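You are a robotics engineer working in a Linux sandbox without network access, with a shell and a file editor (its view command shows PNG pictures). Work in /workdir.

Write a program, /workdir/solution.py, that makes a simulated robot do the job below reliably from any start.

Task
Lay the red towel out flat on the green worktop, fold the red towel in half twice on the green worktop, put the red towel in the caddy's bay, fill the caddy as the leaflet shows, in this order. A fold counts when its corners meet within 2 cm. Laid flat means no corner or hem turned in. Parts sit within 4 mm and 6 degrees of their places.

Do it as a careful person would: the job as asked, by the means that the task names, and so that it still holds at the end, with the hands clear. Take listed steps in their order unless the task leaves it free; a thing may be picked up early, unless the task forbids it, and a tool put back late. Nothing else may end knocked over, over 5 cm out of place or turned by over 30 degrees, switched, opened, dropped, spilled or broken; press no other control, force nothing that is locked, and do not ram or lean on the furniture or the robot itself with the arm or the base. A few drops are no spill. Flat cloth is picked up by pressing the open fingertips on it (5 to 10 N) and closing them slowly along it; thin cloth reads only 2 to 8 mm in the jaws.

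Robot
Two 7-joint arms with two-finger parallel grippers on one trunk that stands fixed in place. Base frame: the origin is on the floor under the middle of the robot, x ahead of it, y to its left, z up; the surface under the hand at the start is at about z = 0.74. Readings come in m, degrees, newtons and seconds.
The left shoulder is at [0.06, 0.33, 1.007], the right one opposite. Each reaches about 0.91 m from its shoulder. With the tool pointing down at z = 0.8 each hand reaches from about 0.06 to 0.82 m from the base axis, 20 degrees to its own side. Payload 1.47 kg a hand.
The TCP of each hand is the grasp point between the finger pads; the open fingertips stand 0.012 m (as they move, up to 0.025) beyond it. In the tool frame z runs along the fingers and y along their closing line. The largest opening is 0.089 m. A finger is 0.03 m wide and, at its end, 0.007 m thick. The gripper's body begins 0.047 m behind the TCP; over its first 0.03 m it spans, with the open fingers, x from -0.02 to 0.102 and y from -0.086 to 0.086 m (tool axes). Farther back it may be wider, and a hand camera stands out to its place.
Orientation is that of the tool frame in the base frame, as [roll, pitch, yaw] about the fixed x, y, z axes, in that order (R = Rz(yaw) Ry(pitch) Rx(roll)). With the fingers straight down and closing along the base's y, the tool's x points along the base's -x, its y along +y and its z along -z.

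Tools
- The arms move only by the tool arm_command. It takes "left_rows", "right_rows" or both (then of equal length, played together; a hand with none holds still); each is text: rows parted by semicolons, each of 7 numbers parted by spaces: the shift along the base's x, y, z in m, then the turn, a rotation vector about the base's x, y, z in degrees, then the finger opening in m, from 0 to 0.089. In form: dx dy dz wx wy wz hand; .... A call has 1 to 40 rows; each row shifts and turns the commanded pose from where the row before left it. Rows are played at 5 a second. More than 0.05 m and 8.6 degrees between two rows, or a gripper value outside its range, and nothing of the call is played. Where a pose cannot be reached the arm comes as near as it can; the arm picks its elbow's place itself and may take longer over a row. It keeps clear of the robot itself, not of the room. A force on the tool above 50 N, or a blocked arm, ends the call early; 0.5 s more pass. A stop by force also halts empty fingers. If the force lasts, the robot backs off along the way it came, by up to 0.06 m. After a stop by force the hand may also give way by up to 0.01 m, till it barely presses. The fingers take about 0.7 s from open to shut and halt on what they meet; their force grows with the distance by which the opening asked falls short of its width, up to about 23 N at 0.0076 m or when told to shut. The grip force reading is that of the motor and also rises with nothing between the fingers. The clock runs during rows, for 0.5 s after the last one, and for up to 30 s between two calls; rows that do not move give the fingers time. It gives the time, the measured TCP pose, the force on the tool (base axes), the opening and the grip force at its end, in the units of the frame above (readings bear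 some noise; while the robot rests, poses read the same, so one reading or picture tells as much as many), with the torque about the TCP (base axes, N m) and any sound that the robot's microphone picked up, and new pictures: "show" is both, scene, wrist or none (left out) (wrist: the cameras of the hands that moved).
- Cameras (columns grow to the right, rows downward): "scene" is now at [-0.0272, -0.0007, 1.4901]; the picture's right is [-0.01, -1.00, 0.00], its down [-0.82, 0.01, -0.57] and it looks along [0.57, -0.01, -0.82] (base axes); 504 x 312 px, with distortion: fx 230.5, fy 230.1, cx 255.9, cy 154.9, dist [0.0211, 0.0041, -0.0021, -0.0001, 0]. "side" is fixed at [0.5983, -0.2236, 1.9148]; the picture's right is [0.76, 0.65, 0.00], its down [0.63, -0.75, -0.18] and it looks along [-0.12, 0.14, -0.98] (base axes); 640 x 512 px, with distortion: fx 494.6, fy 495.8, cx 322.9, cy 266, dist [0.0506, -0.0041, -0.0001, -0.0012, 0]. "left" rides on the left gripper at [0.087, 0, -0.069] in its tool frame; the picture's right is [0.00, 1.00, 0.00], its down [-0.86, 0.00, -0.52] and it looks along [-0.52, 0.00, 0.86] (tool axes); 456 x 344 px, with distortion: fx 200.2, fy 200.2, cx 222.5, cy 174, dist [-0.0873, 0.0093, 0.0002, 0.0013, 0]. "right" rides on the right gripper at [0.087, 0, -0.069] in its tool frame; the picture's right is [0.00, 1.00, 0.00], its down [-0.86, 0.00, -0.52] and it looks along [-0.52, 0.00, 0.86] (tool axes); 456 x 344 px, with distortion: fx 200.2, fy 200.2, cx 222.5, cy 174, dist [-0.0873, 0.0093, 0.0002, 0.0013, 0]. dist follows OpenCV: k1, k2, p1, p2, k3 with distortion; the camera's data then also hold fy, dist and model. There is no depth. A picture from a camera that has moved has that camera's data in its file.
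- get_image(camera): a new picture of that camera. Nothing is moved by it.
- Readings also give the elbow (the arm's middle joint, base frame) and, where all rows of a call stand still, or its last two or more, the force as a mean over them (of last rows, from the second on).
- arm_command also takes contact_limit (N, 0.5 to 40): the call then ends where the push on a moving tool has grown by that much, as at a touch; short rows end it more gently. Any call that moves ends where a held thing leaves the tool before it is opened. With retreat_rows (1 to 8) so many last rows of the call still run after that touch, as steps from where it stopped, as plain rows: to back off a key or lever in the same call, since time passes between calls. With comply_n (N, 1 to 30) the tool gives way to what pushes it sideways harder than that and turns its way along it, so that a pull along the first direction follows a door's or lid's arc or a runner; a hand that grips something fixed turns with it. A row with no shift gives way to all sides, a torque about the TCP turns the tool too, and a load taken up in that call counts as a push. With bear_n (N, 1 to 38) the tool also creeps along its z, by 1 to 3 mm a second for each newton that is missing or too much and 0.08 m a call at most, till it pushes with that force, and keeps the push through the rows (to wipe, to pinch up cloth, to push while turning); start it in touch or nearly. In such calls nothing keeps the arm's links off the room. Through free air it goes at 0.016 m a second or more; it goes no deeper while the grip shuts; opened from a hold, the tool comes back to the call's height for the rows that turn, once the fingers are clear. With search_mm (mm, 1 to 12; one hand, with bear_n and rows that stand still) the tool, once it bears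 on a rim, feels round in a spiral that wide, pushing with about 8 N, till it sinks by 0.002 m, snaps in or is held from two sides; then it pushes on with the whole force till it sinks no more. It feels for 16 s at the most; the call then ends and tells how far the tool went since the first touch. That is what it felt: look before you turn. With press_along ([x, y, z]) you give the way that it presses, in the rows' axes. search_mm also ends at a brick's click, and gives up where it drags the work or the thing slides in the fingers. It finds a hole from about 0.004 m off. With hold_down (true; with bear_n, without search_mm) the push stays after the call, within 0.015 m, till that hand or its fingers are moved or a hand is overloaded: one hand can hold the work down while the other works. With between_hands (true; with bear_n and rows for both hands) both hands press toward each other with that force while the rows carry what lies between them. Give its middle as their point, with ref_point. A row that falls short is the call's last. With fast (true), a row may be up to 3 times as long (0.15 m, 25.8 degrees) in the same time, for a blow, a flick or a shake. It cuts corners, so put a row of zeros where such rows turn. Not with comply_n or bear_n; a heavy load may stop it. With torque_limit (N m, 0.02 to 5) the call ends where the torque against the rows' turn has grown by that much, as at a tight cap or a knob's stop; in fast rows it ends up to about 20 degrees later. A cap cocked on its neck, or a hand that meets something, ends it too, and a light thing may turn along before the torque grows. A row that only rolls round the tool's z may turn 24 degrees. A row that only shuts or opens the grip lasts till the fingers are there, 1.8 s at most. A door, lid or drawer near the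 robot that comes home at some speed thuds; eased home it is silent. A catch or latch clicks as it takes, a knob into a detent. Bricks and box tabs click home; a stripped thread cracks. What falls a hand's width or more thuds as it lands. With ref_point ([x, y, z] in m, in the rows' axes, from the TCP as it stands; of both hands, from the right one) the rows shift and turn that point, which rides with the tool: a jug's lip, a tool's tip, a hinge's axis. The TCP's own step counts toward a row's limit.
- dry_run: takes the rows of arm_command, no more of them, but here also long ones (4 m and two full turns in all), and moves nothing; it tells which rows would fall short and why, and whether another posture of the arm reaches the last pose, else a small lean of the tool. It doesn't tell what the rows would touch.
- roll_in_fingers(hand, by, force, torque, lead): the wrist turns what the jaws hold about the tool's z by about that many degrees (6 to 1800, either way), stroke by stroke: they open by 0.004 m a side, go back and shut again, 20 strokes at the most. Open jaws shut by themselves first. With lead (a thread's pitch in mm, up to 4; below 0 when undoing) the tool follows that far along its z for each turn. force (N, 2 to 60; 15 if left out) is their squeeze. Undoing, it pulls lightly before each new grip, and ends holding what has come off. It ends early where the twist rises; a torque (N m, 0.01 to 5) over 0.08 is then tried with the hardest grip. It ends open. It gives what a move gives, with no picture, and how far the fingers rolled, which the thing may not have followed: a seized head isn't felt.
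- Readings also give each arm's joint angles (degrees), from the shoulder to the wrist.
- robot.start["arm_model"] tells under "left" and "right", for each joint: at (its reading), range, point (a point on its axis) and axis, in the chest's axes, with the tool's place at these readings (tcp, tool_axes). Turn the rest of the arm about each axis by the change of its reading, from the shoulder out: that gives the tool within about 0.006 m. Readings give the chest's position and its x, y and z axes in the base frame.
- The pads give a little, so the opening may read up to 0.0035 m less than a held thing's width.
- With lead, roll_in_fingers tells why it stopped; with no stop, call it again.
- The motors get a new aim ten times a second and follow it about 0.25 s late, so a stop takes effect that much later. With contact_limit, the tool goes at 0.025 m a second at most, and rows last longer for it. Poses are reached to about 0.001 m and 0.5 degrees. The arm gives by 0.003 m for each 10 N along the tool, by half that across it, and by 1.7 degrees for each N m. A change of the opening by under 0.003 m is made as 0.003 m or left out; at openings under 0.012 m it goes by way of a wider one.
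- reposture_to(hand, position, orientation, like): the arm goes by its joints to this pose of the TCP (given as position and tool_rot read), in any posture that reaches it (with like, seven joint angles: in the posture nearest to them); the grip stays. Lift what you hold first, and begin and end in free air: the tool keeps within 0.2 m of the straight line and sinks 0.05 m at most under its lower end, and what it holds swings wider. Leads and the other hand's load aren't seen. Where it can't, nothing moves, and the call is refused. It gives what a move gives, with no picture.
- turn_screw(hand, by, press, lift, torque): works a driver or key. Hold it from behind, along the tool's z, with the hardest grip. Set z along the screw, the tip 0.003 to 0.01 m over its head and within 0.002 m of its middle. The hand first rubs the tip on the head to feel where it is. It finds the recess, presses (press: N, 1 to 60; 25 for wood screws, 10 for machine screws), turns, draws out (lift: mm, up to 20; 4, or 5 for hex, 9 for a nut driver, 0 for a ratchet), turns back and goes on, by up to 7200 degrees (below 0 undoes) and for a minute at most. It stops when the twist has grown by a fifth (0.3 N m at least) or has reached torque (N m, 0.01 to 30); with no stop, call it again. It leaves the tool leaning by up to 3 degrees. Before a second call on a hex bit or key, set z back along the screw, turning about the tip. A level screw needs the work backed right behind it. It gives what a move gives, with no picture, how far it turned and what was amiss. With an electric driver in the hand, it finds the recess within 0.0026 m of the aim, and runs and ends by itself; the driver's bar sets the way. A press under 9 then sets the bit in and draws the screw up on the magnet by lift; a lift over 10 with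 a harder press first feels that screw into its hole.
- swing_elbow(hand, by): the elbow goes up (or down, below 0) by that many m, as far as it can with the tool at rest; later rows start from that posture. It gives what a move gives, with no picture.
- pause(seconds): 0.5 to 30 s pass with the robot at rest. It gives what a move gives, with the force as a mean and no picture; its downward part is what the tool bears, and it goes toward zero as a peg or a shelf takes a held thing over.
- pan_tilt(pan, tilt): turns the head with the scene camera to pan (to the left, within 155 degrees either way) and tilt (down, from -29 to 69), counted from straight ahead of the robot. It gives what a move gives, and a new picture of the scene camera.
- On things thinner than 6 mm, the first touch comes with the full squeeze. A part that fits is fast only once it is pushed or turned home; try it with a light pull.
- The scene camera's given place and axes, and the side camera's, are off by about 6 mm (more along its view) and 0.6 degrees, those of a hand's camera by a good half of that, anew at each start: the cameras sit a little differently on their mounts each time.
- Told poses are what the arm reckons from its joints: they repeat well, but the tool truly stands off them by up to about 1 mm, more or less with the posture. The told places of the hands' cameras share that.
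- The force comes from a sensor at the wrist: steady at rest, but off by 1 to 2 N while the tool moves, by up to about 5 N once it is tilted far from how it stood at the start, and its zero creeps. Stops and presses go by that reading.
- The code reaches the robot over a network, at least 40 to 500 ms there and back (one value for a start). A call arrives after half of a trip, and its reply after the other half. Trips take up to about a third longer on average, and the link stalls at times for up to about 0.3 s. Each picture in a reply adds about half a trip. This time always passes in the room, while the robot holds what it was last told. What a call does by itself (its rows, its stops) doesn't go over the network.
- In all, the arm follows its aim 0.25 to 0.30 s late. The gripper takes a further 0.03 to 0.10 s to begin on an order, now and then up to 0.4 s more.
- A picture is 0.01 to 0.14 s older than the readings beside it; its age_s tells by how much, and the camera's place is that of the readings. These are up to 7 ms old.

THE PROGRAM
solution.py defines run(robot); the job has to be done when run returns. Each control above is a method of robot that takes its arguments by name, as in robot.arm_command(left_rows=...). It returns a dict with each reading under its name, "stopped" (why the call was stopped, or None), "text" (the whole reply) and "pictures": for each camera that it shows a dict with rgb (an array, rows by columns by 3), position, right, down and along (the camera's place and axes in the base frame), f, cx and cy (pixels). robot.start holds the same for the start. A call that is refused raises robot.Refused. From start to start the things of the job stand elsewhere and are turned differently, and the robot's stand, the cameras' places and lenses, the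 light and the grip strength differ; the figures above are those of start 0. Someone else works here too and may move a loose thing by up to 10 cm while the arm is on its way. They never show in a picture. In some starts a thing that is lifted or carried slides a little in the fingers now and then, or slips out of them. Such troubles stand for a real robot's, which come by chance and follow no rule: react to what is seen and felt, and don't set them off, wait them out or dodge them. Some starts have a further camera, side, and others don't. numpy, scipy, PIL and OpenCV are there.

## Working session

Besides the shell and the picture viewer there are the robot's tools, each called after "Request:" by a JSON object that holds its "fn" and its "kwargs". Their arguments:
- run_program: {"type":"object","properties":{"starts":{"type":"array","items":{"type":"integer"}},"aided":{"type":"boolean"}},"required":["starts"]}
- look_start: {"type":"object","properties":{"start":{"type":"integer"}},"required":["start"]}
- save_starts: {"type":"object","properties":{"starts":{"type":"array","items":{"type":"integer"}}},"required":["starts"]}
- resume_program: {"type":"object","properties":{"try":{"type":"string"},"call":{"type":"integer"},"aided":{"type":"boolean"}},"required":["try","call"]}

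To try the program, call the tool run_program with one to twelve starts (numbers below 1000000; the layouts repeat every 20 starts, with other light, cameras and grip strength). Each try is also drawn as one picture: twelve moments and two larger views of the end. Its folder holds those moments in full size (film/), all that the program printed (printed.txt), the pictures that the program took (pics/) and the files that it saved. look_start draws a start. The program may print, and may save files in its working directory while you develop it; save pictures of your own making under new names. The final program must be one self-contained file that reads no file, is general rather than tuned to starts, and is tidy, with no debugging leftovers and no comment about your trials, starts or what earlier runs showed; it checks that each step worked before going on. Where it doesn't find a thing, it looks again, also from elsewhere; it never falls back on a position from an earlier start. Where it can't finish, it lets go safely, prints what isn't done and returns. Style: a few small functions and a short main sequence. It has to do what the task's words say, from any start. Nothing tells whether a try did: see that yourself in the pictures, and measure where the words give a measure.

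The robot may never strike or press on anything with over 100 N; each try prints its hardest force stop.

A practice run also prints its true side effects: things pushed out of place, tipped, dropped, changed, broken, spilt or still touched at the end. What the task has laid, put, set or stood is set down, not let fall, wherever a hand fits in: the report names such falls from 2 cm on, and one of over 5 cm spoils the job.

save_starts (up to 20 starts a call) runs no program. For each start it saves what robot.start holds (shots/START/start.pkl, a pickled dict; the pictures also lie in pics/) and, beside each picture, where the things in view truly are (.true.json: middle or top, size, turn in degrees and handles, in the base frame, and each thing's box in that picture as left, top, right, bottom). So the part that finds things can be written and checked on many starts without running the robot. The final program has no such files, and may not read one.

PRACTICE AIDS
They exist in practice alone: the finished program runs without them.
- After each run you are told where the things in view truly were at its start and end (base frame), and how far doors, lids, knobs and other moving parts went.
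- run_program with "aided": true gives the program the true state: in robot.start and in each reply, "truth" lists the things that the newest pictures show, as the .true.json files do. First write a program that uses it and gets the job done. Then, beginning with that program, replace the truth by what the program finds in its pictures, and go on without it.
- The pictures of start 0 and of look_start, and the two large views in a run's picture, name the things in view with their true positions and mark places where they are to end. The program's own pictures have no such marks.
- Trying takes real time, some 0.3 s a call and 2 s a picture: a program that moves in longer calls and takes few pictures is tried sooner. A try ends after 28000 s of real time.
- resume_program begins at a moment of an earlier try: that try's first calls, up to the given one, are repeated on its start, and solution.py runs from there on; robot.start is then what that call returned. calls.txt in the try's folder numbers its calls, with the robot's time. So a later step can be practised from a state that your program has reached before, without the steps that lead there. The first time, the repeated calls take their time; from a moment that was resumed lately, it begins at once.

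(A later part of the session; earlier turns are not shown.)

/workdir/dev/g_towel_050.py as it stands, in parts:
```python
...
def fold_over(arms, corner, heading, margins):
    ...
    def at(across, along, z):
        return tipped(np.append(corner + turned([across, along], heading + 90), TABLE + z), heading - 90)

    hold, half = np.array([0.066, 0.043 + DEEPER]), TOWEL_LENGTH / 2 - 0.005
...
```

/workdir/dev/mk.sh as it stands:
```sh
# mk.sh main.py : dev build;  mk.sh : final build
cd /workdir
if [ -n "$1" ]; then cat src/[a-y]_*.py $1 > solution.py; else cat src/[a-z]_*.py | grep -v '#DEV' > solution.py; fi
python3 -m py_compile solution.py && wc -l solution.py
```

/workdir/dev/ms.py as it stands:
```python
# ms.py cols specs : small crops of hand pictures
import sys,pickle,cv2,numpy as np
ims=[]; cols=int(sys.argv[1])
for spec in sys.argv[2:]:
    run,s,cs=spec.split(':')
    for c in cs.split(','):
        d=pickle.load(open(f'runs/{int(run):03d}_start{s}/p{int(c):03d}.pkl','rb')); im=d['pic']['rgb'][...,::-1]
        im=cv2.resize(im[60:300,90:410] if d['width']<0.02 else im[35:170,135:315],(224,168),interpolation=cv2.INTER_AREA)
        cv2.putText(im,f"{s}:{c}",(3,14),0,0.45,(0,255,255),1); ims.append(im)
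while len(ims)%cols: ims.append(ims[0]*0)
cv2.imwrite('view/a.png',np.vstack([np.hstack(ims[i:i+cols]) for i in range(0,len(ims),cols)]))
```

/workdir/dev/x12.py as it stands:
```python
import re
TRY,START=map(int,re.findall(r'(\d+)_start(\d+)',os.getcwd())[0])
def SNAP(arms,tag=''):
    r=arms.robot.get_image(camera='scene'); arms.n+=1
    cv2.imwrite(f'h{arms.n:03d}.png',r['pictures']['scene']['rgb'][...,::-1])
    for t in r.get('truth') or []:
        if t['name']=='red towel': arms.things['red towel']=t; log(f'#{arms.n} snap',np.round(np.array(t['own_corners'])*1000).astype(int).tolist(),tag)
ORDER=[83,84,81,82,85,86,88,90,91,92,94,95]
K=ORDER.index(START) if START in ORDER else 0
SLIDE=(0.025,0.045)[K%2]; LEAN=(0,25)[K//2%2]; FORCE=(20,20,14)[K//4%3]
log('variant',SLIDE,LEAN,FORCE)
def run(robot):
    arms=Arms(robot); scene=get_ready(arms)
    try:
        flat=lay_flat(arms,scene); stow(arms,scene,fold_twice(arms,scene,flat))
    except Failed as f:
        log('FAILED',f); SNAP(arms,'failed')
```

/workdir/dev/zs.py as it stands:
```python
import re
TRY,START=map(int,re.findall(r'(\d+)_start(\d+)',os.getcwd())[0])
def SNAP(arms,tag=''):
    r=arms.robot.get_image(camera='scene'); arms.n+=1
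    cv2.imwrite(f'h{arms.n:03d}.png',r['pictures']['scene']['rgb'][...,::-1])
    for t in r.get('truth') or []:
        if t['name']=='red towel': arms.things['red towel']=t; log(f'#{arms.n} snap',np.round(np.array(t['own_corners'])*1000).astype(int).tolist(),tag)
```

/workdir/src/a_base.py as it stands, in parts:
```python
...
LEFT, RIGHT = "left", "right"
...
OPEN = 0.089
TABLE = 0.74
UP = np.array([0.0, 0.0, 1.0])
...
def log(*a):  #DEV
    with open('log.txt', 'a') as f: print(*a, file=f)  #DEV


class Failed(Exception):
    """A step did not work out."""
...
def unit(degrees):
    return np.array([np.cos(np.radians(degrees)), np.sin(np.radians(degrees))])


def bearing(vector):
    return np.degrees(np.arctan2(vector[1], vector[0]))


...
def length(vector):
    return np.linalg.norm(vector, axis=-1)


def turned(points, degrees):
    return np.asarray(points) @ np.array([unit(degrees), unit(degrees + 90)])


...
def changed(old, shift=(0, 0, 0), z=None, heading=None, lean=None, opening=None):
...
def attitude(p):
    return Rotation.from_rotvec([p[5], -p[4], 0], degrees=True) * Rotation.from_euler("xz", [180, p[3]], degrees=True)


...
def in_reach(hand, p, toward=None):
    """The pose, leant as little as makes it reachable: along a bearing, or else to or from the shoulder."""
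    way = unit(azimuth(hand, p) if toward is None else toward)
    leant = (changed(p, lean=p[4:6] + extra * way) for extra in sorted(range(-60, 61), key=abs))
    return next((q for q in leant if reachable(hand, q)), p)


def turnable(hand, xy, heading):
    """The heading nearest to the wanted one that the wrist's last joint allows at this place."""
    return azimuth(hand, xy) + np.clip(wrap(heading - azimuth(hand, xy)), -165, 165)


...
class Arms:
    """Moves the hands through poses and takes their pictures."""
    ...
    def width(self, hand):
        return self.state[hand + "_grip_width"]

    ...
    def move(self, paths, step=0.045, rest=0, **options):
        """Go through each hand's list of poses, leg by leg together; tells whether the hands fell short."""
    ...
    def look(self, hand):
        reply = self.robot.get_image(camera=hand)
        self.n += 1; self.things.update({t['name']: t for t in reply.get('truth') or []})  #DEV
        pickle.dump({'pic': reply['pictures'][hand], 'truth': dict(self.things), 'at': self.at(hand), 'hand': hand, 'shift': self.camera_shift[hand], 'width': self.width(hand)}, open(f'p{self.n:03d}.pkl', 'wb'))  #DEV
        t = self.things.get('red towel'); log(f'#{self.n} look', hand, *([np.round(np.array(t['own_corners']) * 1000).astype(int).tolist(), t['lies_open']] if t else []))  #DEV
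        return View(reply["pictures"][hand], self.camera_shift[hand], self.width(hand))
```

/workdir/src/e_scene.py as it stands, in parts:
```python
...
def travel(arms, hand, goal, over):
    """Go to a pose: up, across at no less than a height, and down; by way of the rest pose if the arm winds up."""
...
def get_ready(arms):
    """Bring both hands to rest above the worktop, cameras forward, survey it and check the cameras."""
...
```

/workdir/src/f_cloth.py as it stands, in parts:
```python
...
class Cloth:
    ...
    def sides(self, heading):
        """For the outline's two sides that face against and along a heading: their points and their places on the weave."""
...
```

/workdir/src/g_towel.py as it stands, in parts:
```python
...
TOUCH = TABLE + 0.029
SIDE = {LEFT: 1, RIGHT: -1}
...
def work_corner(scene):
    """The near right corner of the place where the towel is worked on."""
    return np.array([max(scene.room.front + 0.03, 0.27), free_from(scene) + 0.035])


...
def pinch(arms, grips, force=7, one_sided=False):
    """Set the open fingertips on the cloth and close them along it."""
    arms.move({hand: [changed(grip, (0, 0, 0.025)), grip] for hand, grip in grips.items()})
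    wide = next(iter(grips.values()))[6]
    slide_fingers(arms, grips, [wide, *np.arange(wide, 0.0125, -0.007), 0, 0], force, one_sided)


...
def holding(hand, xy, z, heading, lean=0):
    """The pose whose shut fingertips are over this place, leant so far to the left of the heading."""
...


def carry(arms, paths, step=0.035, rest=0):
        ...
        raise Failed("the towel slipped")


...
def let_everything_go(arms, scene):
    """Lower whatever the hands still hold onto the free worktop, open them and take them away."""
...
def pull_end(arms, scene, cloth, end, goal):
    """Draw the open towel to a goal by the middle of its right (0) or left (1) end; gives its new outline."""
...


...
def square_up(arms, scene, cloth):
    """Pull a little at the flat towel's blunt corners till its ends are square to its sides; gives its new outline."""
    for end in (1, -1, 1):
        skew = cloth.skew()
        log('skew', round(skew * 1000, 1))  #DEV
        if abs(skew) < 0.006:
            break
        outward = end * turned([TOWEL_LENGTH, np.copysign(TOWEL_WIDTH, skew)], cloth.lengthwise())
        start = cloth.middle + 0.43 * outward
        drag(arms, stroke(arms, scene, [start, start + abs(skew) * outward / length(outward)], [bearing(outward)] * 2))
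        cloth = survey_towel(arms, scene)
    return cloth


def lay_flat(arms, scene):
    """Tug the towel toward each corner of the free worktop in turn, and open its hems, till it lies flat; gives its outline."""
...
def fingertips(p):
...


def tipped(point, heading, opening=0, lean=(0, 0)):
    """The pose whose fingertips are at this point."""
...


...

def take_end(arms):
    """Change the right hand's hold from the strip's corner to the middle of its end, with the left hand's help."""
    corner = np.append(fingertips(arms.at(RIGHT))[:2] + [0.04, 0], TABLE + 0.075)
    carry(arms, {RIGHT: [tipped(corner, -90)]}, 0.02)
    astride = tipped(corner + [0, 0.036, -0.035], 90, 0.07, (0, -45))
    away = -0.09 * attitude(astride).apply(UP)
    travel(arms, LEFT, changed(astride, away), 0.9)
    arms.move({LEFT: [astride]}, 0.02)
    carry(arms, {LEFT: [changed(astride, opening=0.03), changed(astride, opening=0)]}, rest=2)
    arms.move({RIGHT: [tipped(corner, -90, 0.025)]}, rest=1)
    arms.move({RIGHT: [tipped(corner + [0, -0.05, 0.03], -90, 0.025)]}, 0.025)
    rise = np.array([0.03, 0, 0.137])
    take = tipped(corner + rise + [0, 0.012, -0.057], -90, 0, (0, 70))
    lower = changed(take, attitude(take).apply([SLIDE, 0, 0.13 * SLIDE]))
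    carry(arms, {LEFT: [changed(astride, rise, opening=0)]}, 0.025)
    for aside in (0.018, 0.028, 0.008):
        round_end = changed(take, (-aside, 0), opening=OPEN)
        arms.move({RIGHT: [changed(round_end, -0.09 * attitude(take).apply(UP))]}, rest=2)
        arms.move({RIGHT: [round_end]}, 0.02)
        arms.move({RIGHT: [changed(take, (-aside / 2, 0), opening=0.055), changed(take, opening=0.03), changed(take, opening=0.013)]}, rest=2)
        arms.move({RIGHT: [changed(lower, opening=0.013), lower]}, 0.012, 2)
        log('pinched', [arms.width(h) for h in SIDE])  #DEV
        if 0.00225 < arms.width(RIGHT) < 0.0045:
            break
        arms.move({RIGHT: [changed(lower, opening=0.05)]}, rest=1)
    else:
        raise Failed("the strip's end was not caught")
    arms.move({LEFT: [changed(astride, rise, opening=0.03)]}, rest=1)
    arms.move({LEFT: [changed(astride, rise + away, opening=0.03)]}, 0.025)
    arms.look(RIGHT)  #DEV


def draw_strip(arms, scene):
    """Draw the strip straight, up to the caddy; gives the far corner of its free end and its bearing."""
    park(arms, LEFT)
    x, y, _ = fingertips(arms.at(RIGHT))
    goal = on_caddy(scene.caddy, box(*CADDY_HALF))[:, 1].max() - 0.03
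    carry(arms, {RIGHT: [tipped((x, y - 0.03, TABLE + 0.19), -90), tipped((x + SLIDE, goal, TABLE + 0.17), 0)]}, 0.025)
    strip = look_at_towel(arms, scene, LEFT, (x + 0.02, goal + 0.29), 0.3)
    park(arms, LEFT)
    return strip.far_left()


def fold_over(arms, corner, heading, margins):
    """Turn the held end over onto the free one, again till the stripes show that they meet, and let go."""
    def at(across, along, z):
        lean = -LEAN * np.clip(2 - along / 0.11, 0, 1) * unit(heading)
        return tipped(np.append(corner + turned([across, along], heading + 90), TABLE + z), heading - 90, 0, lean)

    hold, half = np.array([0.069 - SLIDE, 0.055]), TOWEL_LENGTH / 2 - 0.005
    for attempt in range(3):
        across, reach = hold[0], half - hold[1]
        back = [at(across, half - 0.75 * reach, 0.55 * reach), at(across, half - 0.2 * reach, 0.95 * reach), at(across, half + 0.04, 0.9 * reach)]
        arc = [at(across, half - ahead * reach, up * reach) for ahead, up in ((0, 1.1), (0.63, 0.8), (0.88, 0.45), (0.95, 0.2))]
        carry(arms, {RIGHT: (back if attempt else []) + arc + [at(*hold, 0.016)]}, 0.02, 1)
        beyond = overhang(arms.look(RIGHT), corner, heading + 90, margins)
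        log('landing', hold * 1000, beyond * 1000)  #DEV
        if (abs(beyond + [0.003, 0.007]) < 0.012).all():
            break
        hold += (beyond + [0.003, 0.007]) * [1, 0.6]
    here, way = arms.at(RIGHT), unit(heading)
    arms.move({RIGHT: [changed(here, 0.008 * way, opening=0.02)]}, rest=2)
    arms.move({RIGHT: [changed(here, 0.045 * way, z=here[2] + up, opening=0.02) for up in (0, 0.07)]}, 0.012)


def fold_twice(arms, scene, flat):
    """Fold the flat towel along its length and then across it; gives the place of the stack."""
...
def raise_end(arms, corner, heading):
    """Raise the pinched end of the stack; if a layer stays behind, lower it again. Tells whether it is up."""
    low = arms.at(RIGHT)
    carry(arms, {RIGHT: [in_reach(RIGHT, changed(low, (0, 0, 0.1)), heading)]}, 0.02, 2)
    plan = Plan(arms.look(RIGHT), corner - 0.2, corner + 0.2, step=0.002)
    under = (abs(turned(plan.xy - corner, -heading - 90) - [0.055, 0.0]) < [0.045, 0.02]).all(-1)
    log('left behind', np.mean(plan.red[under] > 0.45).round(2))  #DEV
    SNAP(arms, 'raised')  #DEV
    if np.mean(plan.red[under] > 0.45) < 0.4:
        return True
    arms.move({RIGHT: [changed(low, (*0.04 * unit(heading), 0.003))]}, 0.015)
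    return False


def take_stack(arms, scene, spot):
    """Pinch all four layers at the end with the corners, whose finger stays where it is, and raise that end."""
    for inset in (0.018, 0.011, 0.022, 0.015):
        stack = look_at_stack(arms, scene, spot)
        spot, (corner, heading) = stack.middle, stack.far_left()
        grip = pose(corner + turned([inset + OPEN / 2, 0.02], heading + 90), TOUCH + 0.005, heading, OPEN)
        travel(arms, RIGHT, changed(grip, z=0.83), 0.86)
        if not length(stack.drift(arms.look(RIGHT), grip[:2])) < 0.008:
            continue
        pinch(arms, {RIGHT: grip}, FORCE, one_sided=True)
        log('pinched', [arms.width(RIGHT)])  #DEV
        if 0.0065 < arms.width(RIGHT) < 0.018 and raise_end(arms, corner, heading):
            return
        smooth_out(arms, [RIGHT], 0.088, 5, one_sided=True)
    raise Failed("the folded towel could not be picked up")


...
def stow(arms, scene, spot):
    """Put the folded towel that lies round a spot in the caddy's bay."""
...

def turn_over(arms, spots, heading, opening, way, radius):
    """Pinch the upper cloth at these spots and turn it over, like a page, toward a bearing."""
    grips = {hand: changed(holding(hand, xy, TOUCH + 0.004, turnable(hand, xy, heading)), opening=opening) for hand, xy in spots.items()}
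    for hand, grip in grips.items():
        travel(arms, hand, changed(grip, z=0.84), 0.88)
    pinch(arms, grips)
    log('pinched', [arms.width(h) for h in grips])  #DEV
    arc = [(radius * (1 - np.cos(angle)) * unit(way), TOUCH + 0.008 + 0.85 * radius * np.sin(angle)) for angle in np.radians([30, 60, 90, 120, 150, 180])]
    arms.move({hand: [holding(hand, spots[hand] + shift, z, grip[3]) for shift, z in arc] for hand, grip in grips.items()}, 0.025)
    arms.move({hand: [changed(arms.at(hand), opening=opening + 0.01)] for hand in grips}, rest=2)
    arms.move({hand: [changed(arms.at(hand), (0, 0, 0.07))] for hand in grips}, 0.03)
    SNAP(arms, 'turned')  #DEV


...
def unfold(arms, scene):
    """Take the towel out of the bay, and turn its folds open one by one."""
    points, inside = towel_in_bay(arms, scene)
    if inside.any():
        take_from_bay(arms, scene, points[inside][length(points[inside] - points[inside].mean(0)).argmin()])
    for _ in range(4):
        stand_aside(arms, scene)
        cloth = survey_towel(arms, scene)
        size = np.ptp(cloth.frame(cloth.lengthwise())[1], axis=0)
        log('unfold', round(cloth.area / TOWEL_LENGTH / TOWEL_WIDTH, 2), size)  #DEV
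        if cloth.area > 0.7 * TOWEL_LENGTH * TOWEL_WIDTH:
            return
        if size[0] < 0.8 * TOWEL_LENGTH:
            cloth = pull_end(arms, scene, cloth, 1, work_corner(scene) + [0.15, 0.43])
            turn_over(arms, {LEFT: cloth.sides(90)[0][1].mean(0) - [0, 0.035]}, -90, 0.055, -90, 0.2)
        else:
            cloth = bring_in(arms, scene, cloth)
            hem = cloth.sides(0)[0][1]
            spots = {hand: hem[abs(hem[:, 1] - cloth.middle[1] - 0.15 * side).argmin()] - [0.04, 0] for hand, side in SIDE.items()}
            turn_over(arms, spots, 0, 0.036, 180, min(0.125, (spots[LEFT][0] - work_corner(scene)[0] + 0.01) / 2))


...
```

View /workdir/view/a.png

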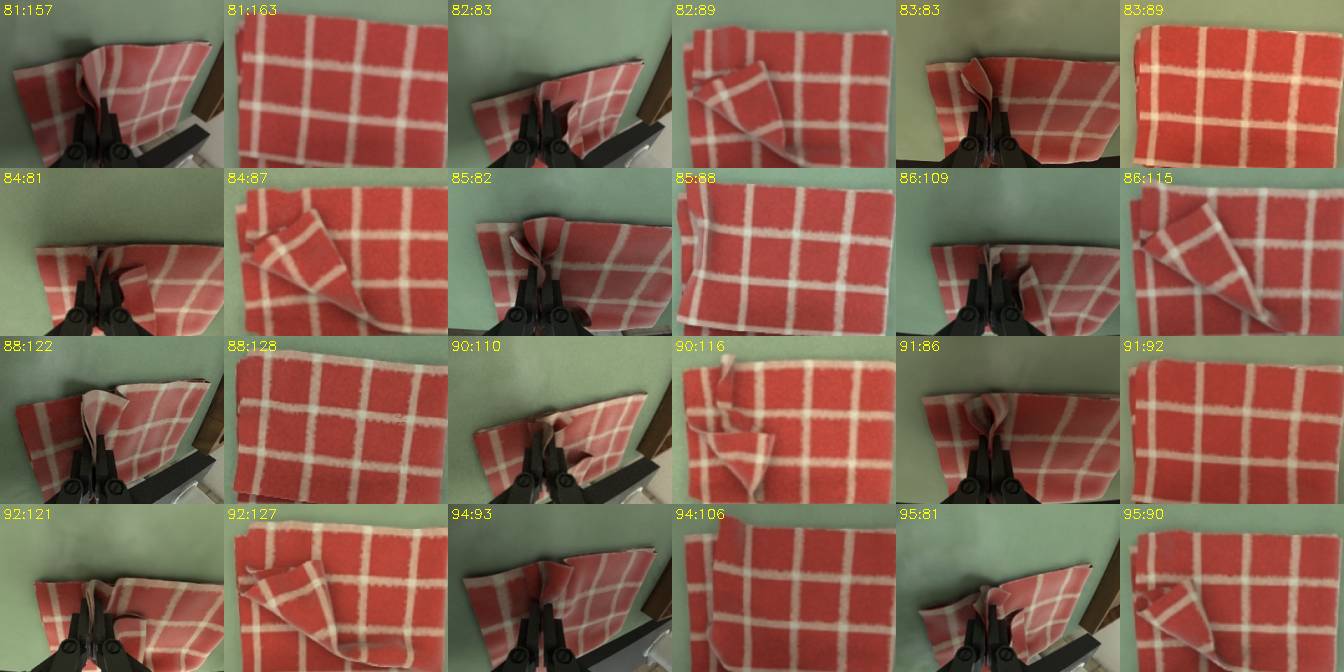

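```bash
cd /workdir; cp src/g_towel.py dev/g_towel_052.py; python3 - <<'P'
p='src/g_towel.py'; t=open(p).read()
def rep(a,b,n=1):
    global t
    assert t.count(a)>=1,a
    t=t.replace(a,b)
a=t.index("def take_end"); b=t.index("def draw_strip")
t=t[:a]+'''def take_end(arms):
    """While the left hand holds the fold, slide the right one round the strip's corner and down to the middle of its end."""
    corner = np.append(fingertips(arms.at(RIGHT))[:2] + [0.04, 0], TABLE + 0.075)
    carry(arms, {RIGHT: [tipped(corner, -90)]}, 0.02)
    astride = tipped(corner + [0, 0.04, -0.035], 90, 0.07, (0, -45))
    away = -0.09 * attitude(astride).apply(UP)
    travel(arms, LEFT, changed(astride, away), 0.9)
    arms.move({LEFT: [astride]}, 0.02)
    carry(arms, {LEFT: [changed(astride, opening=0.03), changed(astride, opening=0)]}, rest=2)
    rise = np.array([0.03, 0, 0.137])
    carry(arms, {LEFT: [changed(astride, rise, opening=0)], RIGHT: [tipped(corner + rise, -90)]}, 0.025)
    legs = (0, 0, 0), (0.003, 0.004, 40), (0.01, 0.018, 70), (DEPTH, 0.057 + SLIDE, 70)
    down = [tipped(corner + rise + [0, inward, -lower], -90, 0.013, (0, lean)) for inward, lower, lean in legs]
    arms.move({RIGHT: down[:1] * 2 + down + [changed(down[-1], opening=0)]}, 0.012, 2)
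    log('pinched', [arms.width(h) for h in SIDE])  #DEV
    if not 0.00225 < arms.width(RIGHT) < 0.0045:
        raise Failed("the strip's end was not caught")
    arms.move({LEFT: [changed(astride, rise, opening=0.03)]}, rest=1)
    arms.move({LEFT: [changed(astride, rise + away, opening=0.03)]}, 0.025)
    arms.look(RIGHT)  #DEV


'''+t[b:]
rep('''        lean = -LEAN * np.clip(2 - along / 0.11, 0, 1) * unit(heading)
        return tipped(np.append(corner + turned([across, along], heading + 90), TABLE + z), heading - 90, 0, lean)
''','''        return tipped(np.append(corner + turned([across, along], heading + 90), TABLE + z), heading - 90)
''')
rep("np.array([0.069 - SLIDE, 0.055])","np.array([0.072 - SLIDE, 0.053])")
rep("start + abs(skew) * outward / length(outward)","start + (abs(skew) + 0.005) * outward / length(outward)")
rep("pinch(arms, {RIGHT: grip}, FORCE, one_sided=True)","pinch(arms, {RIGHT: grip}, 18, one_sided=True)")
rep('''    low = arms.at(RIGHT)
    carry(arms''','''    low = arms.at(RIGHT)
    arms.move({RIGHT: [changed(low, (0, 0, 0.03))]}, 0.015)
    carry(arms''')
rep('''def turn_over(arms, spots, heading, opening, way, radius):
    """Pinch the upper cloth at these spots and turn it over, like a page, toward a bearing."""
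    grips = {hand: changed(holding(hand, xy, TOUCH + 0.004, turnable(hand, xy, heading)), opening=opening) for hand, xy in spots.items()}
    for hand, grip in grips.items():
        travel(arms, hand, changed(grip, z=0.84), 0.88)
    pinch(arms, grips)
    log('pinched', [arms.width(h) for h in grips])  #DEV
''','''def pinch_top_layer(arms, grips):
    """Raise a ridge and shut the fingers ever higher up on it, till only its outer layer is between them."""
    pinch(arms, grips, 5)
    for _ in range(8):
        log('pinched', [arms.width(h) for h in grips])  #DEV
        thick = {hand: changed(arms.at(hand), opening=0.018) for hand in grips if arms.width(hand) > 0.0033}
        if not thick:
            return
        arms.move({hand: [p, p, changed(p, (0, 0, 0.005)), changed(p, (0, 0, 0.005), opening=0)] for hand, p in thick.items()}, rest=2)


def turn_over(arms, spots, heading, way, radius):
    """Pinch the top layer at these spots and turn it over, like a page, toward a bearing."""
    grips = {hand: changed(holding(hand, xy, TOUCH + 0.004, turnable(hand, xy, heading)), opening=0.066) for hand, xy in spots.items()}
    for hand, grip in grips.items():
        travel(arms, hand, changed(grip, z=0.84), 0.88)
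    pinch_top_layer(arms, grips)
''')
rep("opening=opening + 0.01)] for hand in grips}, rest=2)","opening=0.06)] for hand in grips}, rest=2)")
rep("TOUCH + 0.008 + 0.85 * radius * np.sin(angle)","TOUCH + 0.02 + 0.85 * radius * np.sin(angle)")
rep("""cloth = pull_end(arms, scene, cloth, 1, work_corner(scene) + [0.15, 0.43])
            turn_over(arms, {LEFT: cloth.sides(90)[0][1].mean(0) - [0, 0.035]}, -90, 0.055, -90, 0.2)""",
"""cloth = pull_end(arms, scene, cloth, 1, work_corner(scene) + [0.17, 0.45])
            turn_over(arms, {LEFT: cloth.sides(90)[0][1].mean(0) - [0.02, 0.03]}, -90, -90, 0.2)""")
rep("turn_over(arms, spots, 0, 0.036, 180,","turn_over(arms, spots, 0, 180,")
open(p,'w').write(t)
P
cat > dev/m8.py <<'P'
ORDER=[103,104,101,102,105,106,108,110,111,112,114,115]
K=ORDER.index(START) if START in ORDER else 0
SLIDE=(0.005,0.02)[K%2]; DEPTH=(0.010,0.018)[K//2%2]-0.2*SLIDE
log('variant',SLIDE,round(DEPTH,3))
def lay_on_table(arms,scene):
    c=work_corner(scene)+[0.12,0.17]; way=90
    def o(ahead,aside,up,lean,roll=0): return in_reach(RIGHT,tipped(np.append(c+turned([ahead,-aside],way),TABLE+up),way,0,turned([lean,-roll],way)),way)
    here=arms.at(RIGHT)
    arms.move({RIGHT:[changed(here,(0,0,0.03))]},0.015)
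    carry(arms,{RIGHT:[in_reach(RIGHT,changed(here,z=1.03,lean=30*unit(here[3])),here[3]),o(-0.09,0.012,0.26,30)]},0.03,2)
    path = (-0.09, 0.012, 0.18, 30), (0, 0.02, 0.09, 25, 10), (0.06, 0.06, 0.045, 20, 25), (0.09, 0.042, 0.014, 15, 25), (0.09, 0.04, 0.013, 15)
    carry(arms,{RIGHT:[o(*l) for l in path]},0.015)
    SNAP(arms,'in bay')
    smooth_out(arms,[RIGHT],0.088,5,True)
_so=smooth_out; LAST=[None]
def smooth_out(arms,hands,*a,**k):
    LAST[0]=arms.at(RIGHT); _so(arms,hands,*a,**k)
def run(robot):
    arms=Arms(robot); scene=get_ready(arms)
    try:
        flat=lay_flat(arms,scene); stow(arms,scene,fold_twice(arms,scene,flat))
        here=LAST[0]; tip=fingertips(here)
        grip=tipped(np.append(tip[:2]+0.04*unit(here[3]+90),tip[2]-0.003),here[3],OPEN,here[4:6])
        travel(arms,RIGHT,changed(grip,z=0.86),0.95)
        pinch(arms,{RIGHT:grip},15,True); log('pinched',[arms.width(RIGHT)])
        lay_on_table(arms,scene)
    except Failed as f:
        log('FAILED',f); SNAP(arms,'failed'); let_everything_go(arms,scene)
    try:
        unfold(arms,scene)
        n=[0]; _tug=tug
        def t2(*a):
            n[0]+=1
            if n[0]>2: raise Failed('tugs')
            _tug(*a)
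        globals()['tug']=t2
        lay_flat(arms,scene); print('flat again')
    except Failed as f:
        log('FAILED',f); print(f)
P
cat dev/zs.py dev/m8.py > dev/x12.py; sh dev/mk.sh dev/x12.py
```

```text
1496 solution.py
```

Request:
{"fn": "run_program", "kwargs": {"starts": [103,104,101,102,105,106,108,110,111,112,114,115], "aided": true}}

```text
start 103: the program ran to its end; ended at 479 s after 179 calls; force stops 0; side effects: none; picture: runs/053_start103/film.png
truly, at the start (base frame, m): red towel middle [0.557, 0.456, 0.757], its own corners [[0.528, 0.535, 0.741], [0.451, 0.417, 0.741], [0.555, 0.313, 0.741], [0.725, 0.423, 0.741]], 34% lying open; green worktop top [0.56, 0.0, 0.74], turned 90.0 degrees; caddy's bay top [0.465, -0.241, 0.746], turned -87.0 degrees; barbecue caddy middle [0.466, -0.275, 0.757], turned -87.0 degrees; ketchup bottle middle [0.433, -0.594, 0.818], turned 78.0 degrees; mustard bottle middle [0.336, -0.513, 0.818], turned -176.0 degrees; salt pot middle [0.457, -0.489, 0.781], turned -4.0 degrees; pepper pot middle [0.558, -0.584, 0.781], turned 102.0 degrees; leaflet middle [0.729, -0.355, 0.873], turned -89.0 degrees
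truly, at the end (base frame, m): red towel middle [0.617, 0.457, 0.751], its own corners [[0.568, 0.482, 0.744], [0.57, 0.456, 0.741], [0.701, 0.58, 0.741], [0.666, 0.572, 0.766]], 27% lying open; green worktop top [0.56, 0.0, 0.74], turned 90.0 degrees; caddy's bay top [0.465, -0.241, 0.746], turned -87.0 degrees; barbecue caddy middle [0.466, -0.275, 0.757], turned -87.0 degrees; ketchup bottle middle [0.433, -0.594, 0.818], turned 78.0 degrees; mustard bottle middle [0.336, -0.513, 0.818], turned -176.0 degrees; salt pot middle [0.457, -0.489, 0.781], turned -4.0 degrees; pepper pot middle [0.558, -0.584, 0.781], turned 102.0 degrees; leaflet middle [0.729, -0.355, 0.873], turned -89.0 degrees
tugs

start 104: the program ran to its end; ended at 470 s after 177 calls; force stops 0; side effects: none; picture: runs/053_start104/film.png
truly, at the start (base frame, m): red towel middle [0.388, 0.388, 0.757], its own corners [[0.362, 0.458, 0.741], [0.262, 0.346, 0.741], [0.398, 0.252, 0.741], [0.566, 0.396, 0.741]], 37% lying open; green worktop top [0.46, 0.0, 0.74], turned 90.0 degrees; caddy's bay top [0.352, -0.199, 0.746], turned -82.0 degrees; barbecue caddy middle [0.357, -0.233, 0.757], turned -82.0 degrees; ketchup bottle middle [0.325, -0.621, 0.818], turned 20.0 degrees; mustard bottle middle [0.445, -0.474, 0.818], turned 52.0 degrees; salt pot middle [0.445, -0.58, 0.781], turned 120.0 degrees; pepper pot middle [0.325, -0.516, 0.781], turned -9.0 degrees
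truly, at the end (base frame, m): red towel middle [0.521, 0.451, 0.752], its own corners [[0.481, 0.424, 0.763], [0.452, 0.428, 0.754], [0.584, 0.625, 0.747], [0.605, 0.573, 0.743]], 28% lying open; green worktop top [0.46, 0.0, 0.74], turned 90.0 degrees; caddy's bay top [0.352, -0.199, 0.746], turned -82.0 degrees; barbecue caddy middle [0.357, -0.233, 0.757], turned -82.0 degrees; ketchup bottle middle [0.325, -0.621, 0.818], turned 20.0 degrees; mustard bottle middle [0.445, -0.474, 0.818], turned 52.0 degrees; salt pot middle [0.445, -0.58, 0.781], turned 120.0 degrees; pepper pot middle [0.325, -0.516, 0.781], turned -9.0 degrees; leaflet middle [0.634, -0.34, 0.873], turned -90.0 degrees
tugs

start 101: the program ran to its end; ended at 530 s after 212 calls; force stops 0; side effects: none; picture: runs/053_start101/film.png
truly, at the start (base frame, m): red towel middle [0.628, 0.328, 0.759], its own corners [[0.579, 0.387, 0.741], [0.555, 0.257, 0.746], [0.681, 0.203, 0.741], [0.742, 0.36, 0.741]], 29% lying open; green worktop top [0.66, -0.05, 0.74], turned 90.0 degrees; caddy's bay top [0.537, -0.289, 0.746], turned -91.0 degrees; barbecue caddy middle [0.537, -0.323, 0.757], turned -91.0 degrees; ketchup bottle middle [0.461, -0.665, 0.818], turned 3.0 degrees; mustard bottle middle [0.408, -0.532, 0.818], turned -59.0 degrees; salt pot middle [0.644, -0.568, 0.781], turned 0.0 degrees; pepper pot middle [0.558, -0.551, 0.781], turned 126.0 degrees
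truly, at the end (base frame, m): red towel middle [0.68, 0.415, 0.754], its own corners [[0.735, 0.475, 0.746], [0.693, 0.456, 0.76], [0.736, 0.569, 0.747], [0.777, 0.452, 0.753]], 23% lying open; green worktop top [0.66, -0.05, 0.74], turned 90.0 degrees; caddy's bay top [0.537, -0.289, 0.746], turned -91.0 degrees; barbecue caddy middle [0.537, -0.323, 0.757], turned -91.0 degrees; ketchup bottle middle [0.461, -0.665, 0.818], turned 3.0 degrees; mustard bottle middle [0.408, -0.532, 0.818], turned -59.0 degrees; salt pot middle [0.644, -0.568, 0.781], turned 0.0 degrees; pepper pot middle [0.558, -0.551, 0.781], turned 126.0 degrees; leaflet middle [0.824, -0.398, 0.873], turned -88.0 degrees
tugs

start 102: the program ran to its end; ended at 446 s after 164 calls; force stops 0; side effects: none; picture: runs/053_start102/film.png
truly, at the start (base frame, m): red towel middle [0.57, 0.378, 0.758], its own corners [[0.543, 0.437, 0.741], [0.489, 0.319, 0.745], [0.586, 0.237, 0.741], [0.718, 0.403, 0.741]], 32% lying open; green worktop top [0.61, 0.0, 0.74], turned 90.0 degrees; caddy's bay top [0.507, -0.226, 0.746], turned -87.0 degrees; barbecue caddy middle [0.509, -0.26, 0.757], turned -87.0 degrees; ketchup bottle middle [0.487, -0.582, 0.818], turned -137.0 degrees; mustard bottle middle [0.615, -0.574, 0.818], turned 15.0 degrees; salt pot middle [0.402, -0.536, 0.781], turned 69.0 degrees; pepper pot middle [0.527, -0.498, 0.781], turned -164.0 degrees
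truly, at the end (base frame, m): red towel middle [0.654, 0.526, 0.751], its own corners [[0.623, 0.488, 0.768], [0.66, 0.574, 0.762], [0.755, 0.56, 0.741], [0.755, 0.54, 0.741]], 23% lying open; green worktop top [0.61, 0.0, 0.74], turned 90.0 degrees; caddy's bay top [0.507, -0.226, 0.746], turned -87.0 degrees; barbecue caddy middle [0.509, -0.26, 0.757], turned -87.0 degrees; ketchup bottle middle [0.487, -0.582, 0.818], turned -137.0 degrees; mustard bottle middle [0.615, -0.574, 0.818], turned 15.0 degrees; salt pot middle [0.402, -0.536, 0.781], turned 69.0 degrees; pepper pot middle [0.527, -0.498, 0.781], turned -164.0 degrees; leaflet middle [0.773, -0.336, 0.873], turned -90.0 degrees
tugs

start 105: the program ran to its end; ended at 425 s after 168 calls; force stops 0; side effects: none; picture: runs/053_start105/film.png
truly, at the start (base frame, m): red towel middle [0.605, 0.319, 0.757], its own corners [[0.588, 0.396, 0.741], [0.486, 0.282, 0.742], [0.6, 0.181, 0.741], [0.759, 0.324, 0.741]], 33% lying open; green worktop top [0.61, -0.05, 0.74], turned 90.0 degrees; caddy's bay top [0.512, -0.293, 0.746], turned -91.0 degrees; barbecue caddy middle [0.511, -0.327, 0.757], turned -91.0 degrees; ketchup bottle middle [0.63, -0.543, 0.818], turned -96.0 degrees; mustard bottle middle [0.473, -0.614, 0.818], turned 59.0 degrees; salt pot middle [0.566, -0.631, 0.781], turned 80.0 degrees; pepper pot middle [0.539, -0.516, 0.781], turned 92.0 degrees
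truly, at the end (base frame, m): red towel middle [0.637, 0.437, 0.751], its own corners [[0.591, 0.41, 0.752], [0.586, 0.411, 0.751], [0.759, 0.515, 0.741], [0.751, 0.528, 0.741]], 28% lying open; green worktop top [0.61, -0.05, 0.74], turned 90.0 degrees; caddy's bay top [0.512, -0.293, 0.746], turned -91.0 degrees; barbecue caddy middle [0.511, -0.327, 0.757], turned -91.0 degrees; ketchup bottle middle [0.63, -0.543, 0.818], turned -96.0 degrees; mustard bottle middle [0.473, -0.614, 0.818], turned 59.0 degrees; salt pot middle [0.566, -0.631, 0.781], turned 80.0 degrees; pepper pot middle [0.539, -0.516, 0.781], turned 92.0 degrees; leaflet middle [0.784, -0.39, 0.873], turned -90.0 degrees
tugs

start 106: the program ran to its end; ended at 606 s after 206 calls; force stops 0; side effects: none; picture: runs/053_start106/film.png
truly, at the start (base frame, m): red towel middle [0.546, 0.381, 0.757], its own corners [[0.506, 0.434, 0.741], [0.43, 0.304, 0.741], [0.553, 0.225, 0.741], [0.695, 0.439, 0.741]], 35% lying open; green worktop top [0.56, -0.05, 0.74], turned 90.0 degrees; caddy's bay top [0.463, -0.212, 0.746], turned -89.0 degrees; barbecue caddy middle [0.463, -0.246, 0.757], turned -89.0 degrees; ketchup bottle middle [0.455, -0.509, 0.818], turned 122.0 degrees; mustard bottle middle [0.392, -0.653, 0.818], turned -141.0 degrees; salt pot middle [0.474, -0.661, 0.781], turned -30.0 degrees; pepper pot middle [0.573, -0.514, 0.781], turned 95.0 degrees; leaflet middle [0.734, -0.39, 0.873], turned -90.0 degrees
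truly, at the end (base frame, m): red towel middle [0.621, 0.426, 0.752], its own corners [[0.623, 0.435, 0.755], [0.627, 0.447, 0.76], [0.697, 0.524, 0.744], [0.697, 0.559, 0.742]], 25% lying open; green worktop top [0.56, -0.05, 0.74], turned 90.0 degrees; caddy's bay top [0.463, -0.212, 0.746], turned -89.0 degrees; barbecue caddy middle [0.463, -0.246, 0.757], turned -89.0 degrees; ketchup bottle middle [0.455, -0.509, 0.818], turned 122.0 degrees; mustard bottle middle [0.392, -0.653, 0.818], turned -141.0 degrees; salt pot middle [0.474, -0.661, 0.781], turned -30.0 degrees; pepper pot middle [0.573, -0.514, 0.781], turned 95.0 degrees; leaflet middle [0.734, -0.39, 0.873], turned -90.0 degrees
tugs

start 108: the program ran to its end; ended at 613 s after 220 calls; force stops 0; side effects: none; picture: runs/053_start108/film.png
truly, at the start (base frame, m): red towel middle [0.552, 0.278, 0.759], its own corners [[0.498, 0.333, 0.741], [0.463, 0.2, 0.741], [0.59, 0.159, 0.741], [0.71, 0.315, 0.741]], 30% lying open; green worktop top [0.61, -0.1, 0.74], turned 90.0 degrees; caddy's bay top [0.525, -0.335, 0.746], turned -180.0 degrees; barbecue caddy middle [0.491, -0.335, 0.757], turned -180.0 degrees; ketchup bottle middle [0.471, -0.525, 0.818], turned -9.0 degrees; mustard bottle middle [0.595, -0.568, 0.818], turned 14.0 degrees; salt pot middle [0.637, -0.655, 0.781], turned 160.0 degrees; pepper pot middle [0.428, -0.629, 0.781], turned 45.0 degrees
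truly, at the end (base frame, m): red towel middle [0.629, 0.38, 0.751], its own corners [[0.647, 0.338, 0.751], [0.605, 0.389, 0.77], [0.73, 0.459, 0.741], [0.649, 0.308, 0.741]], 26% lying open; green worktop top [0.61, -0.1, 0.74], turned 90.0 degrees; caddy's bay top [0.525, -0.335, 0.746], turned -180.0 degrees; barbecue caddy middle [0.491, -0.335, 0.757], turned -180.0 degrees; ketchup bottle middle [0.471, -0.525, 0.818], turned -9.0 degrees; mustard bottle middle [0.595, -0.568, 0.818], turned 14.0 degrees; salt pot middle [0.637, -0.655, 0.781], turned 160.0 degrees; pepper pot middle [0.428, -0.629, 0.781], turned 45.0 degrees; leaflet middle [0.783, -0.49, 0.873], turned -90.0 degrees
tugs

start 110: the program ran to its end; ended at 559 s after 208 calls; force stops 0; side effects: none; picture: runs/053_start110/film.png
truly, at the start (base frame, m): red towel middle [0.553, 0.315, 0.758], its own corners [[0.49, 0.348, 0.741], [0.478, 0.2, 0.742], [0.646, 0.228, 0.741], [0.682, 0.42, 0.741]], 33% lying open; green worktop top [0.61, -0.1, 0.74], turned 90.0 degrees; caddy's bay top [0.501, -0.291, 0.746], turned -94.0 degrees; barbecue caddy middle [0.498, -0.325, 0.757], turned -94.0 degrees; ketchup bottle middle [0.406, -0.661, 0.818], turned 102.0 degrees; mustard bottle middle [0.494, -0.585, 0.818], turned -156.0 degrees; salt pot middle [0.634, -0.576, 0.781], turned -107.0 degrees; pepper pot middle [0.655, -0.66, 0.781], turned -117.0 degrees
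truly, at the end (base frame, m): red towel middle [0.66, 0.41, 0.759], its own corners [[0.545, 0.396, 0.747], [0.699, 0.236, 0.741], [0.661, 0.448, 0.763], [0.687, 0.45, 0.772]], 26% lying open; green worktop top [0.61, -0.1, 0.74], turned 90.0 degrees; caddy's bay top [0.501, -0.291, 0.746], turned -94.0 degrees; barbecue caddy middle [0.498, -0.325, 0.757], turned -94.0 degrees; ketchup bottle middle [0.406, -0.661, 0.818], turned 102.0 degrees; mustard bottle middle [0.494, -0.585, 0.818], turned -156.0 degrees; salt pot middle [0.634, -0.576, 0.781], turned -107.0 degrees; pepper pot middle [0.655, -0.66, 0.781], turned -117.0 degrees; leaflet middle [0.768, -0.32, 0.873], turned -92.0 degrees
tugs

start 111: the program ran to its end; ended at 506 s after 191 calls; force stops 0; side effects: none; picture: runs/053_start111/film.png
truly, at the start (base frame, m): red towel middle [0.485, 0.474, 0.756], its own corners [[0.452, 0.539, 0.741], [0.383, 0.419, 0.745], [0.487, 0.331, 0.741], [0.667, 0.466, 0.741]], 36% lying open; green worktop top [0.51, 0.0, 0.74], turned 90.0 degrees; caddy's bay top [0.401, -0.184, 0.746], turned -95.0 degrees; barbecue caddy middle [0.398, -0.218, 0.757], turned -95.0 degrees; ketchup bottle middle [0.387, -0.423, 0.818], turned -17.0 degrees; mustard bottle middle [0.404, -0.585, 0.818], turned -141.0 degrees; salt pot middle [0.503, -0.452, 0.781], turned -97.0 degrees; pepper pot middle [0.494, -0.591, 0.781], turned -114.0 degrees; leaflet middle [0.684, -0.34, 0.873], turned -90.0 degrees
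truly, at the end (base frame, m): red towel middle [0.428, 0.505, 0.746], its own corners [[0.204, 0.481, 0.739], [0.231, 0.495, 0.741], [0.653, 0.554, 0.755], [0.587, 0.42, 0.758]], 46% lying open; green worktop top [0.51, 0.0, 0.74], turned 90.0 degrees; caddy's bay top [0.401, -0.184, 0.746], turned -95.0 degrees; barbecue caddy middle [0.398, -0.218, 0.757], turned -95.0 degrees; ketchup bottle middle [0.387, -0.423, 0.818], turned -17.0 degrees; mustard bottle middle [0.404, -0.585, 0.818], turned -141.0 degrees; salt pot middle [0.503, -0.452, 0.781], turned -97.0 degrees; pepper pot middle [0.494, -0.591, 0.781], turned -114.0 degrees; leaflet middle [0.684, -0.34, 0.873], turned -90.0 degrees
tugs

start 112: the program ran to its end; ended at 560 s after 200 calls; force stops 0; side effects: none; picture: runs/053_start112/film.png
truly, at the start (base frame, m): red towel middle [0.523, 0.395, 0.756], its own corners [[0.462, 0.449, 0.741], [0.446, 0.302, 0.741], [0.613, 0.292, 0.741], [0.666, 0.489, 0.741]], 34% lying open; green worktop top [0.56, 0.05, 0.74], turned 90.0 degrees; caddy's bay top [0.456, -0.18, 0.746], turned -93.0 degrees; barbecue caddy middle [0.454, -0.214, 0.757], turned -93.0 degrees; ketchup bottle middle [0.444, -0.554, 0.818], turned -80.0 degrees; mustard bottle middle [0.433, -0.45, 0.818], turned 172.0 degrees; salt pot middle [0.536, -0.424, 0.781], turned -120.0 degrees; pepper pot middle [0.327, -0.501, 0.781], turned -82.0 degrees; leaflet middle [0.73, -0.274, 0.873], turned -90.0 degrees
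truly, at the end (base frame, m): red towel middle [0.639, 0.497, 0.751], its own corners [[0.606, 0.698, 0.741], [0.609, 0.673, 0.752], [0.64, 0.475, 0.756], [0.606, 0.444, 0.758]], 28% lying open; green worktop top [0.56, 0.05, 0.74], turned 90.0 degrees; caddy's bay top [0.456, -0.18, 0.746], turned -93.0 degrees; barbecue caddy middle [0.454, -0.214, 0.757], turned -93.0 degrees; ketchup bottle middle [0.444, -0.554, 0.818], turned -80.0 degrees; mustard bottle middle [0.433, -0.45, 0.818], turned 172.0 degrees; salt pot middle [0.536, -0.424, 0.781], turned -120.0 degrees; pepper pot middle [0.327, -0.501, 0.781], turned -82.0 degrees; leaflet middle [0.73, -0.274, 0.873], turned -90.0 degrees
tugs

start 114: the program ran to its end; ended at 514 s after 179 calls; force stops 0; side effects: none; picture: runs/053_start114/film.png
truly, at the start (base frame, m): red towel middle [0.505, 0.402, 0.757], its own corners [[0.456, 0.449, 0.741], [0.416, 0.357, 0.75], [0.579, 0.285, 0.741], [0.656, 0.476, 0.741]], 33% lying open; green worktop top [0.51, -0.05, 0.74], turned 90.0 degrees; caddy's bay top [0.404, -0.221, 0.746], turned -102.0 degrees; barbecue caddy middle [0.397, -0.254, 0.757], turned -102.0 degrees; ketchup bottle middle [0.288, -0.48, 0.818], turned -152.0 degrees; mustard bottle middle [0.402, -0.519, 0.818], turned -57.0 degrees; salt pot middle [0.321, -0.585, 0.781], turned -44.0 degrees; pepper pot middle [0.436, -0.624, 0.781], turned 158.0 degrees; leaflet middle [0.682, -0.356, 0.873], turned -90.0 degrees
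truly, at the end (base frame, m): red towel middle [0.545, 0.365, 0.753], its own corners [[0.644, 0.222, 0.741], [0.442, 0.246, 0.742], [0.611, 0.562, 0.742], [0.572, 0.375, 0.792]], 37% lying open; green worktop top [0.51, -0.05, 0.74], turned 90.0 degrees; caddy's bay top [0.404, -0.221, 0.746], turned -102.0 degrees; barbecue caddy middle [0.397, -0.254, 0.757], turned -102.0 degrees; ketchup bottle middle [0.288, -0.48, 0.818], turned -152.0 degrees; mustard bottle middle [0.402, -0.519, 0.818], turned -57.0 degrees; salt pot middle [0.321, -0.585, 0.781], turned -44.0 degrees; pepper pot middle [0.436, -0.624, 0.781], turned 158.0 degrees; leaflet middle [0.682, -0.356, 0.873], turned -90.0 degrees
tugs

start 115: the program ran to its end; ended at 461 s after 173 calls; force stops 0; side effects: none; picture: runs/053_start115/film.png
truly, at the start (base frame, m): red towel middle [0.66, 0.312, 0.757], its own corners [[0.624, 0.392, 0.741], [0.568, 0.256, 0.742], [0.686, 0.185, 0.741], [0.804, 0.343, 0.741]], 31% lying open; green worktop top [0.66, -0.1, 0.74], turned 90.0 degrees; caddy's bay top [0.542, -0.27, 0.746], turned -91.0 degrees; barbecue caddy middle [0.541, -0.304, 0.757], turned -91.0 degrees; ketchup bottle middle [0.502, -0.676, 0.818], turned -179.0 degrees; mustard bottle middle [0.548, -0.514, 0.818], turned -57.0 degrees; salt pot middle [0.648, -0.497, 0.781], turned -50.0 degrees; pepper pot middle [0.47, -0.562, 0.781], turned 12.0 degrees
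truly, at the end (base frame, m): red towel middle [0.637, 0.328, 0.749], its own corners [[0.681, 0.272, 0.745], [0.49, 0.259, 0.743], [0.746, 0.454, 0.743], [0.745, 0.343, 0.741]], 43% lying open; green worktop top [0.66, -0.1, 0.74], turned 90.0 degrees; caddy's bay top [0.542, -0.27, 0.746], turned -91.0 degrees; barbecue caddy middle [0.541, -0.304, 0.757], turned -91.0 degrees; ketchup bottle middle [0.502, -0.676, 0.818], turned -179.0 degrees; mustard bottle middle [0.548, -0.514, 0.818], turned -57.0 degrees; salt pot middle [0.648, -0.497, 0.781], turned -50.0 degrees; pepper pot middle [0.47, -0.562, 0.781], turned 12.0 degrees; leaflet middle [0.823, -0.41, 0.873], turned -89.0 degrees
tugs
```

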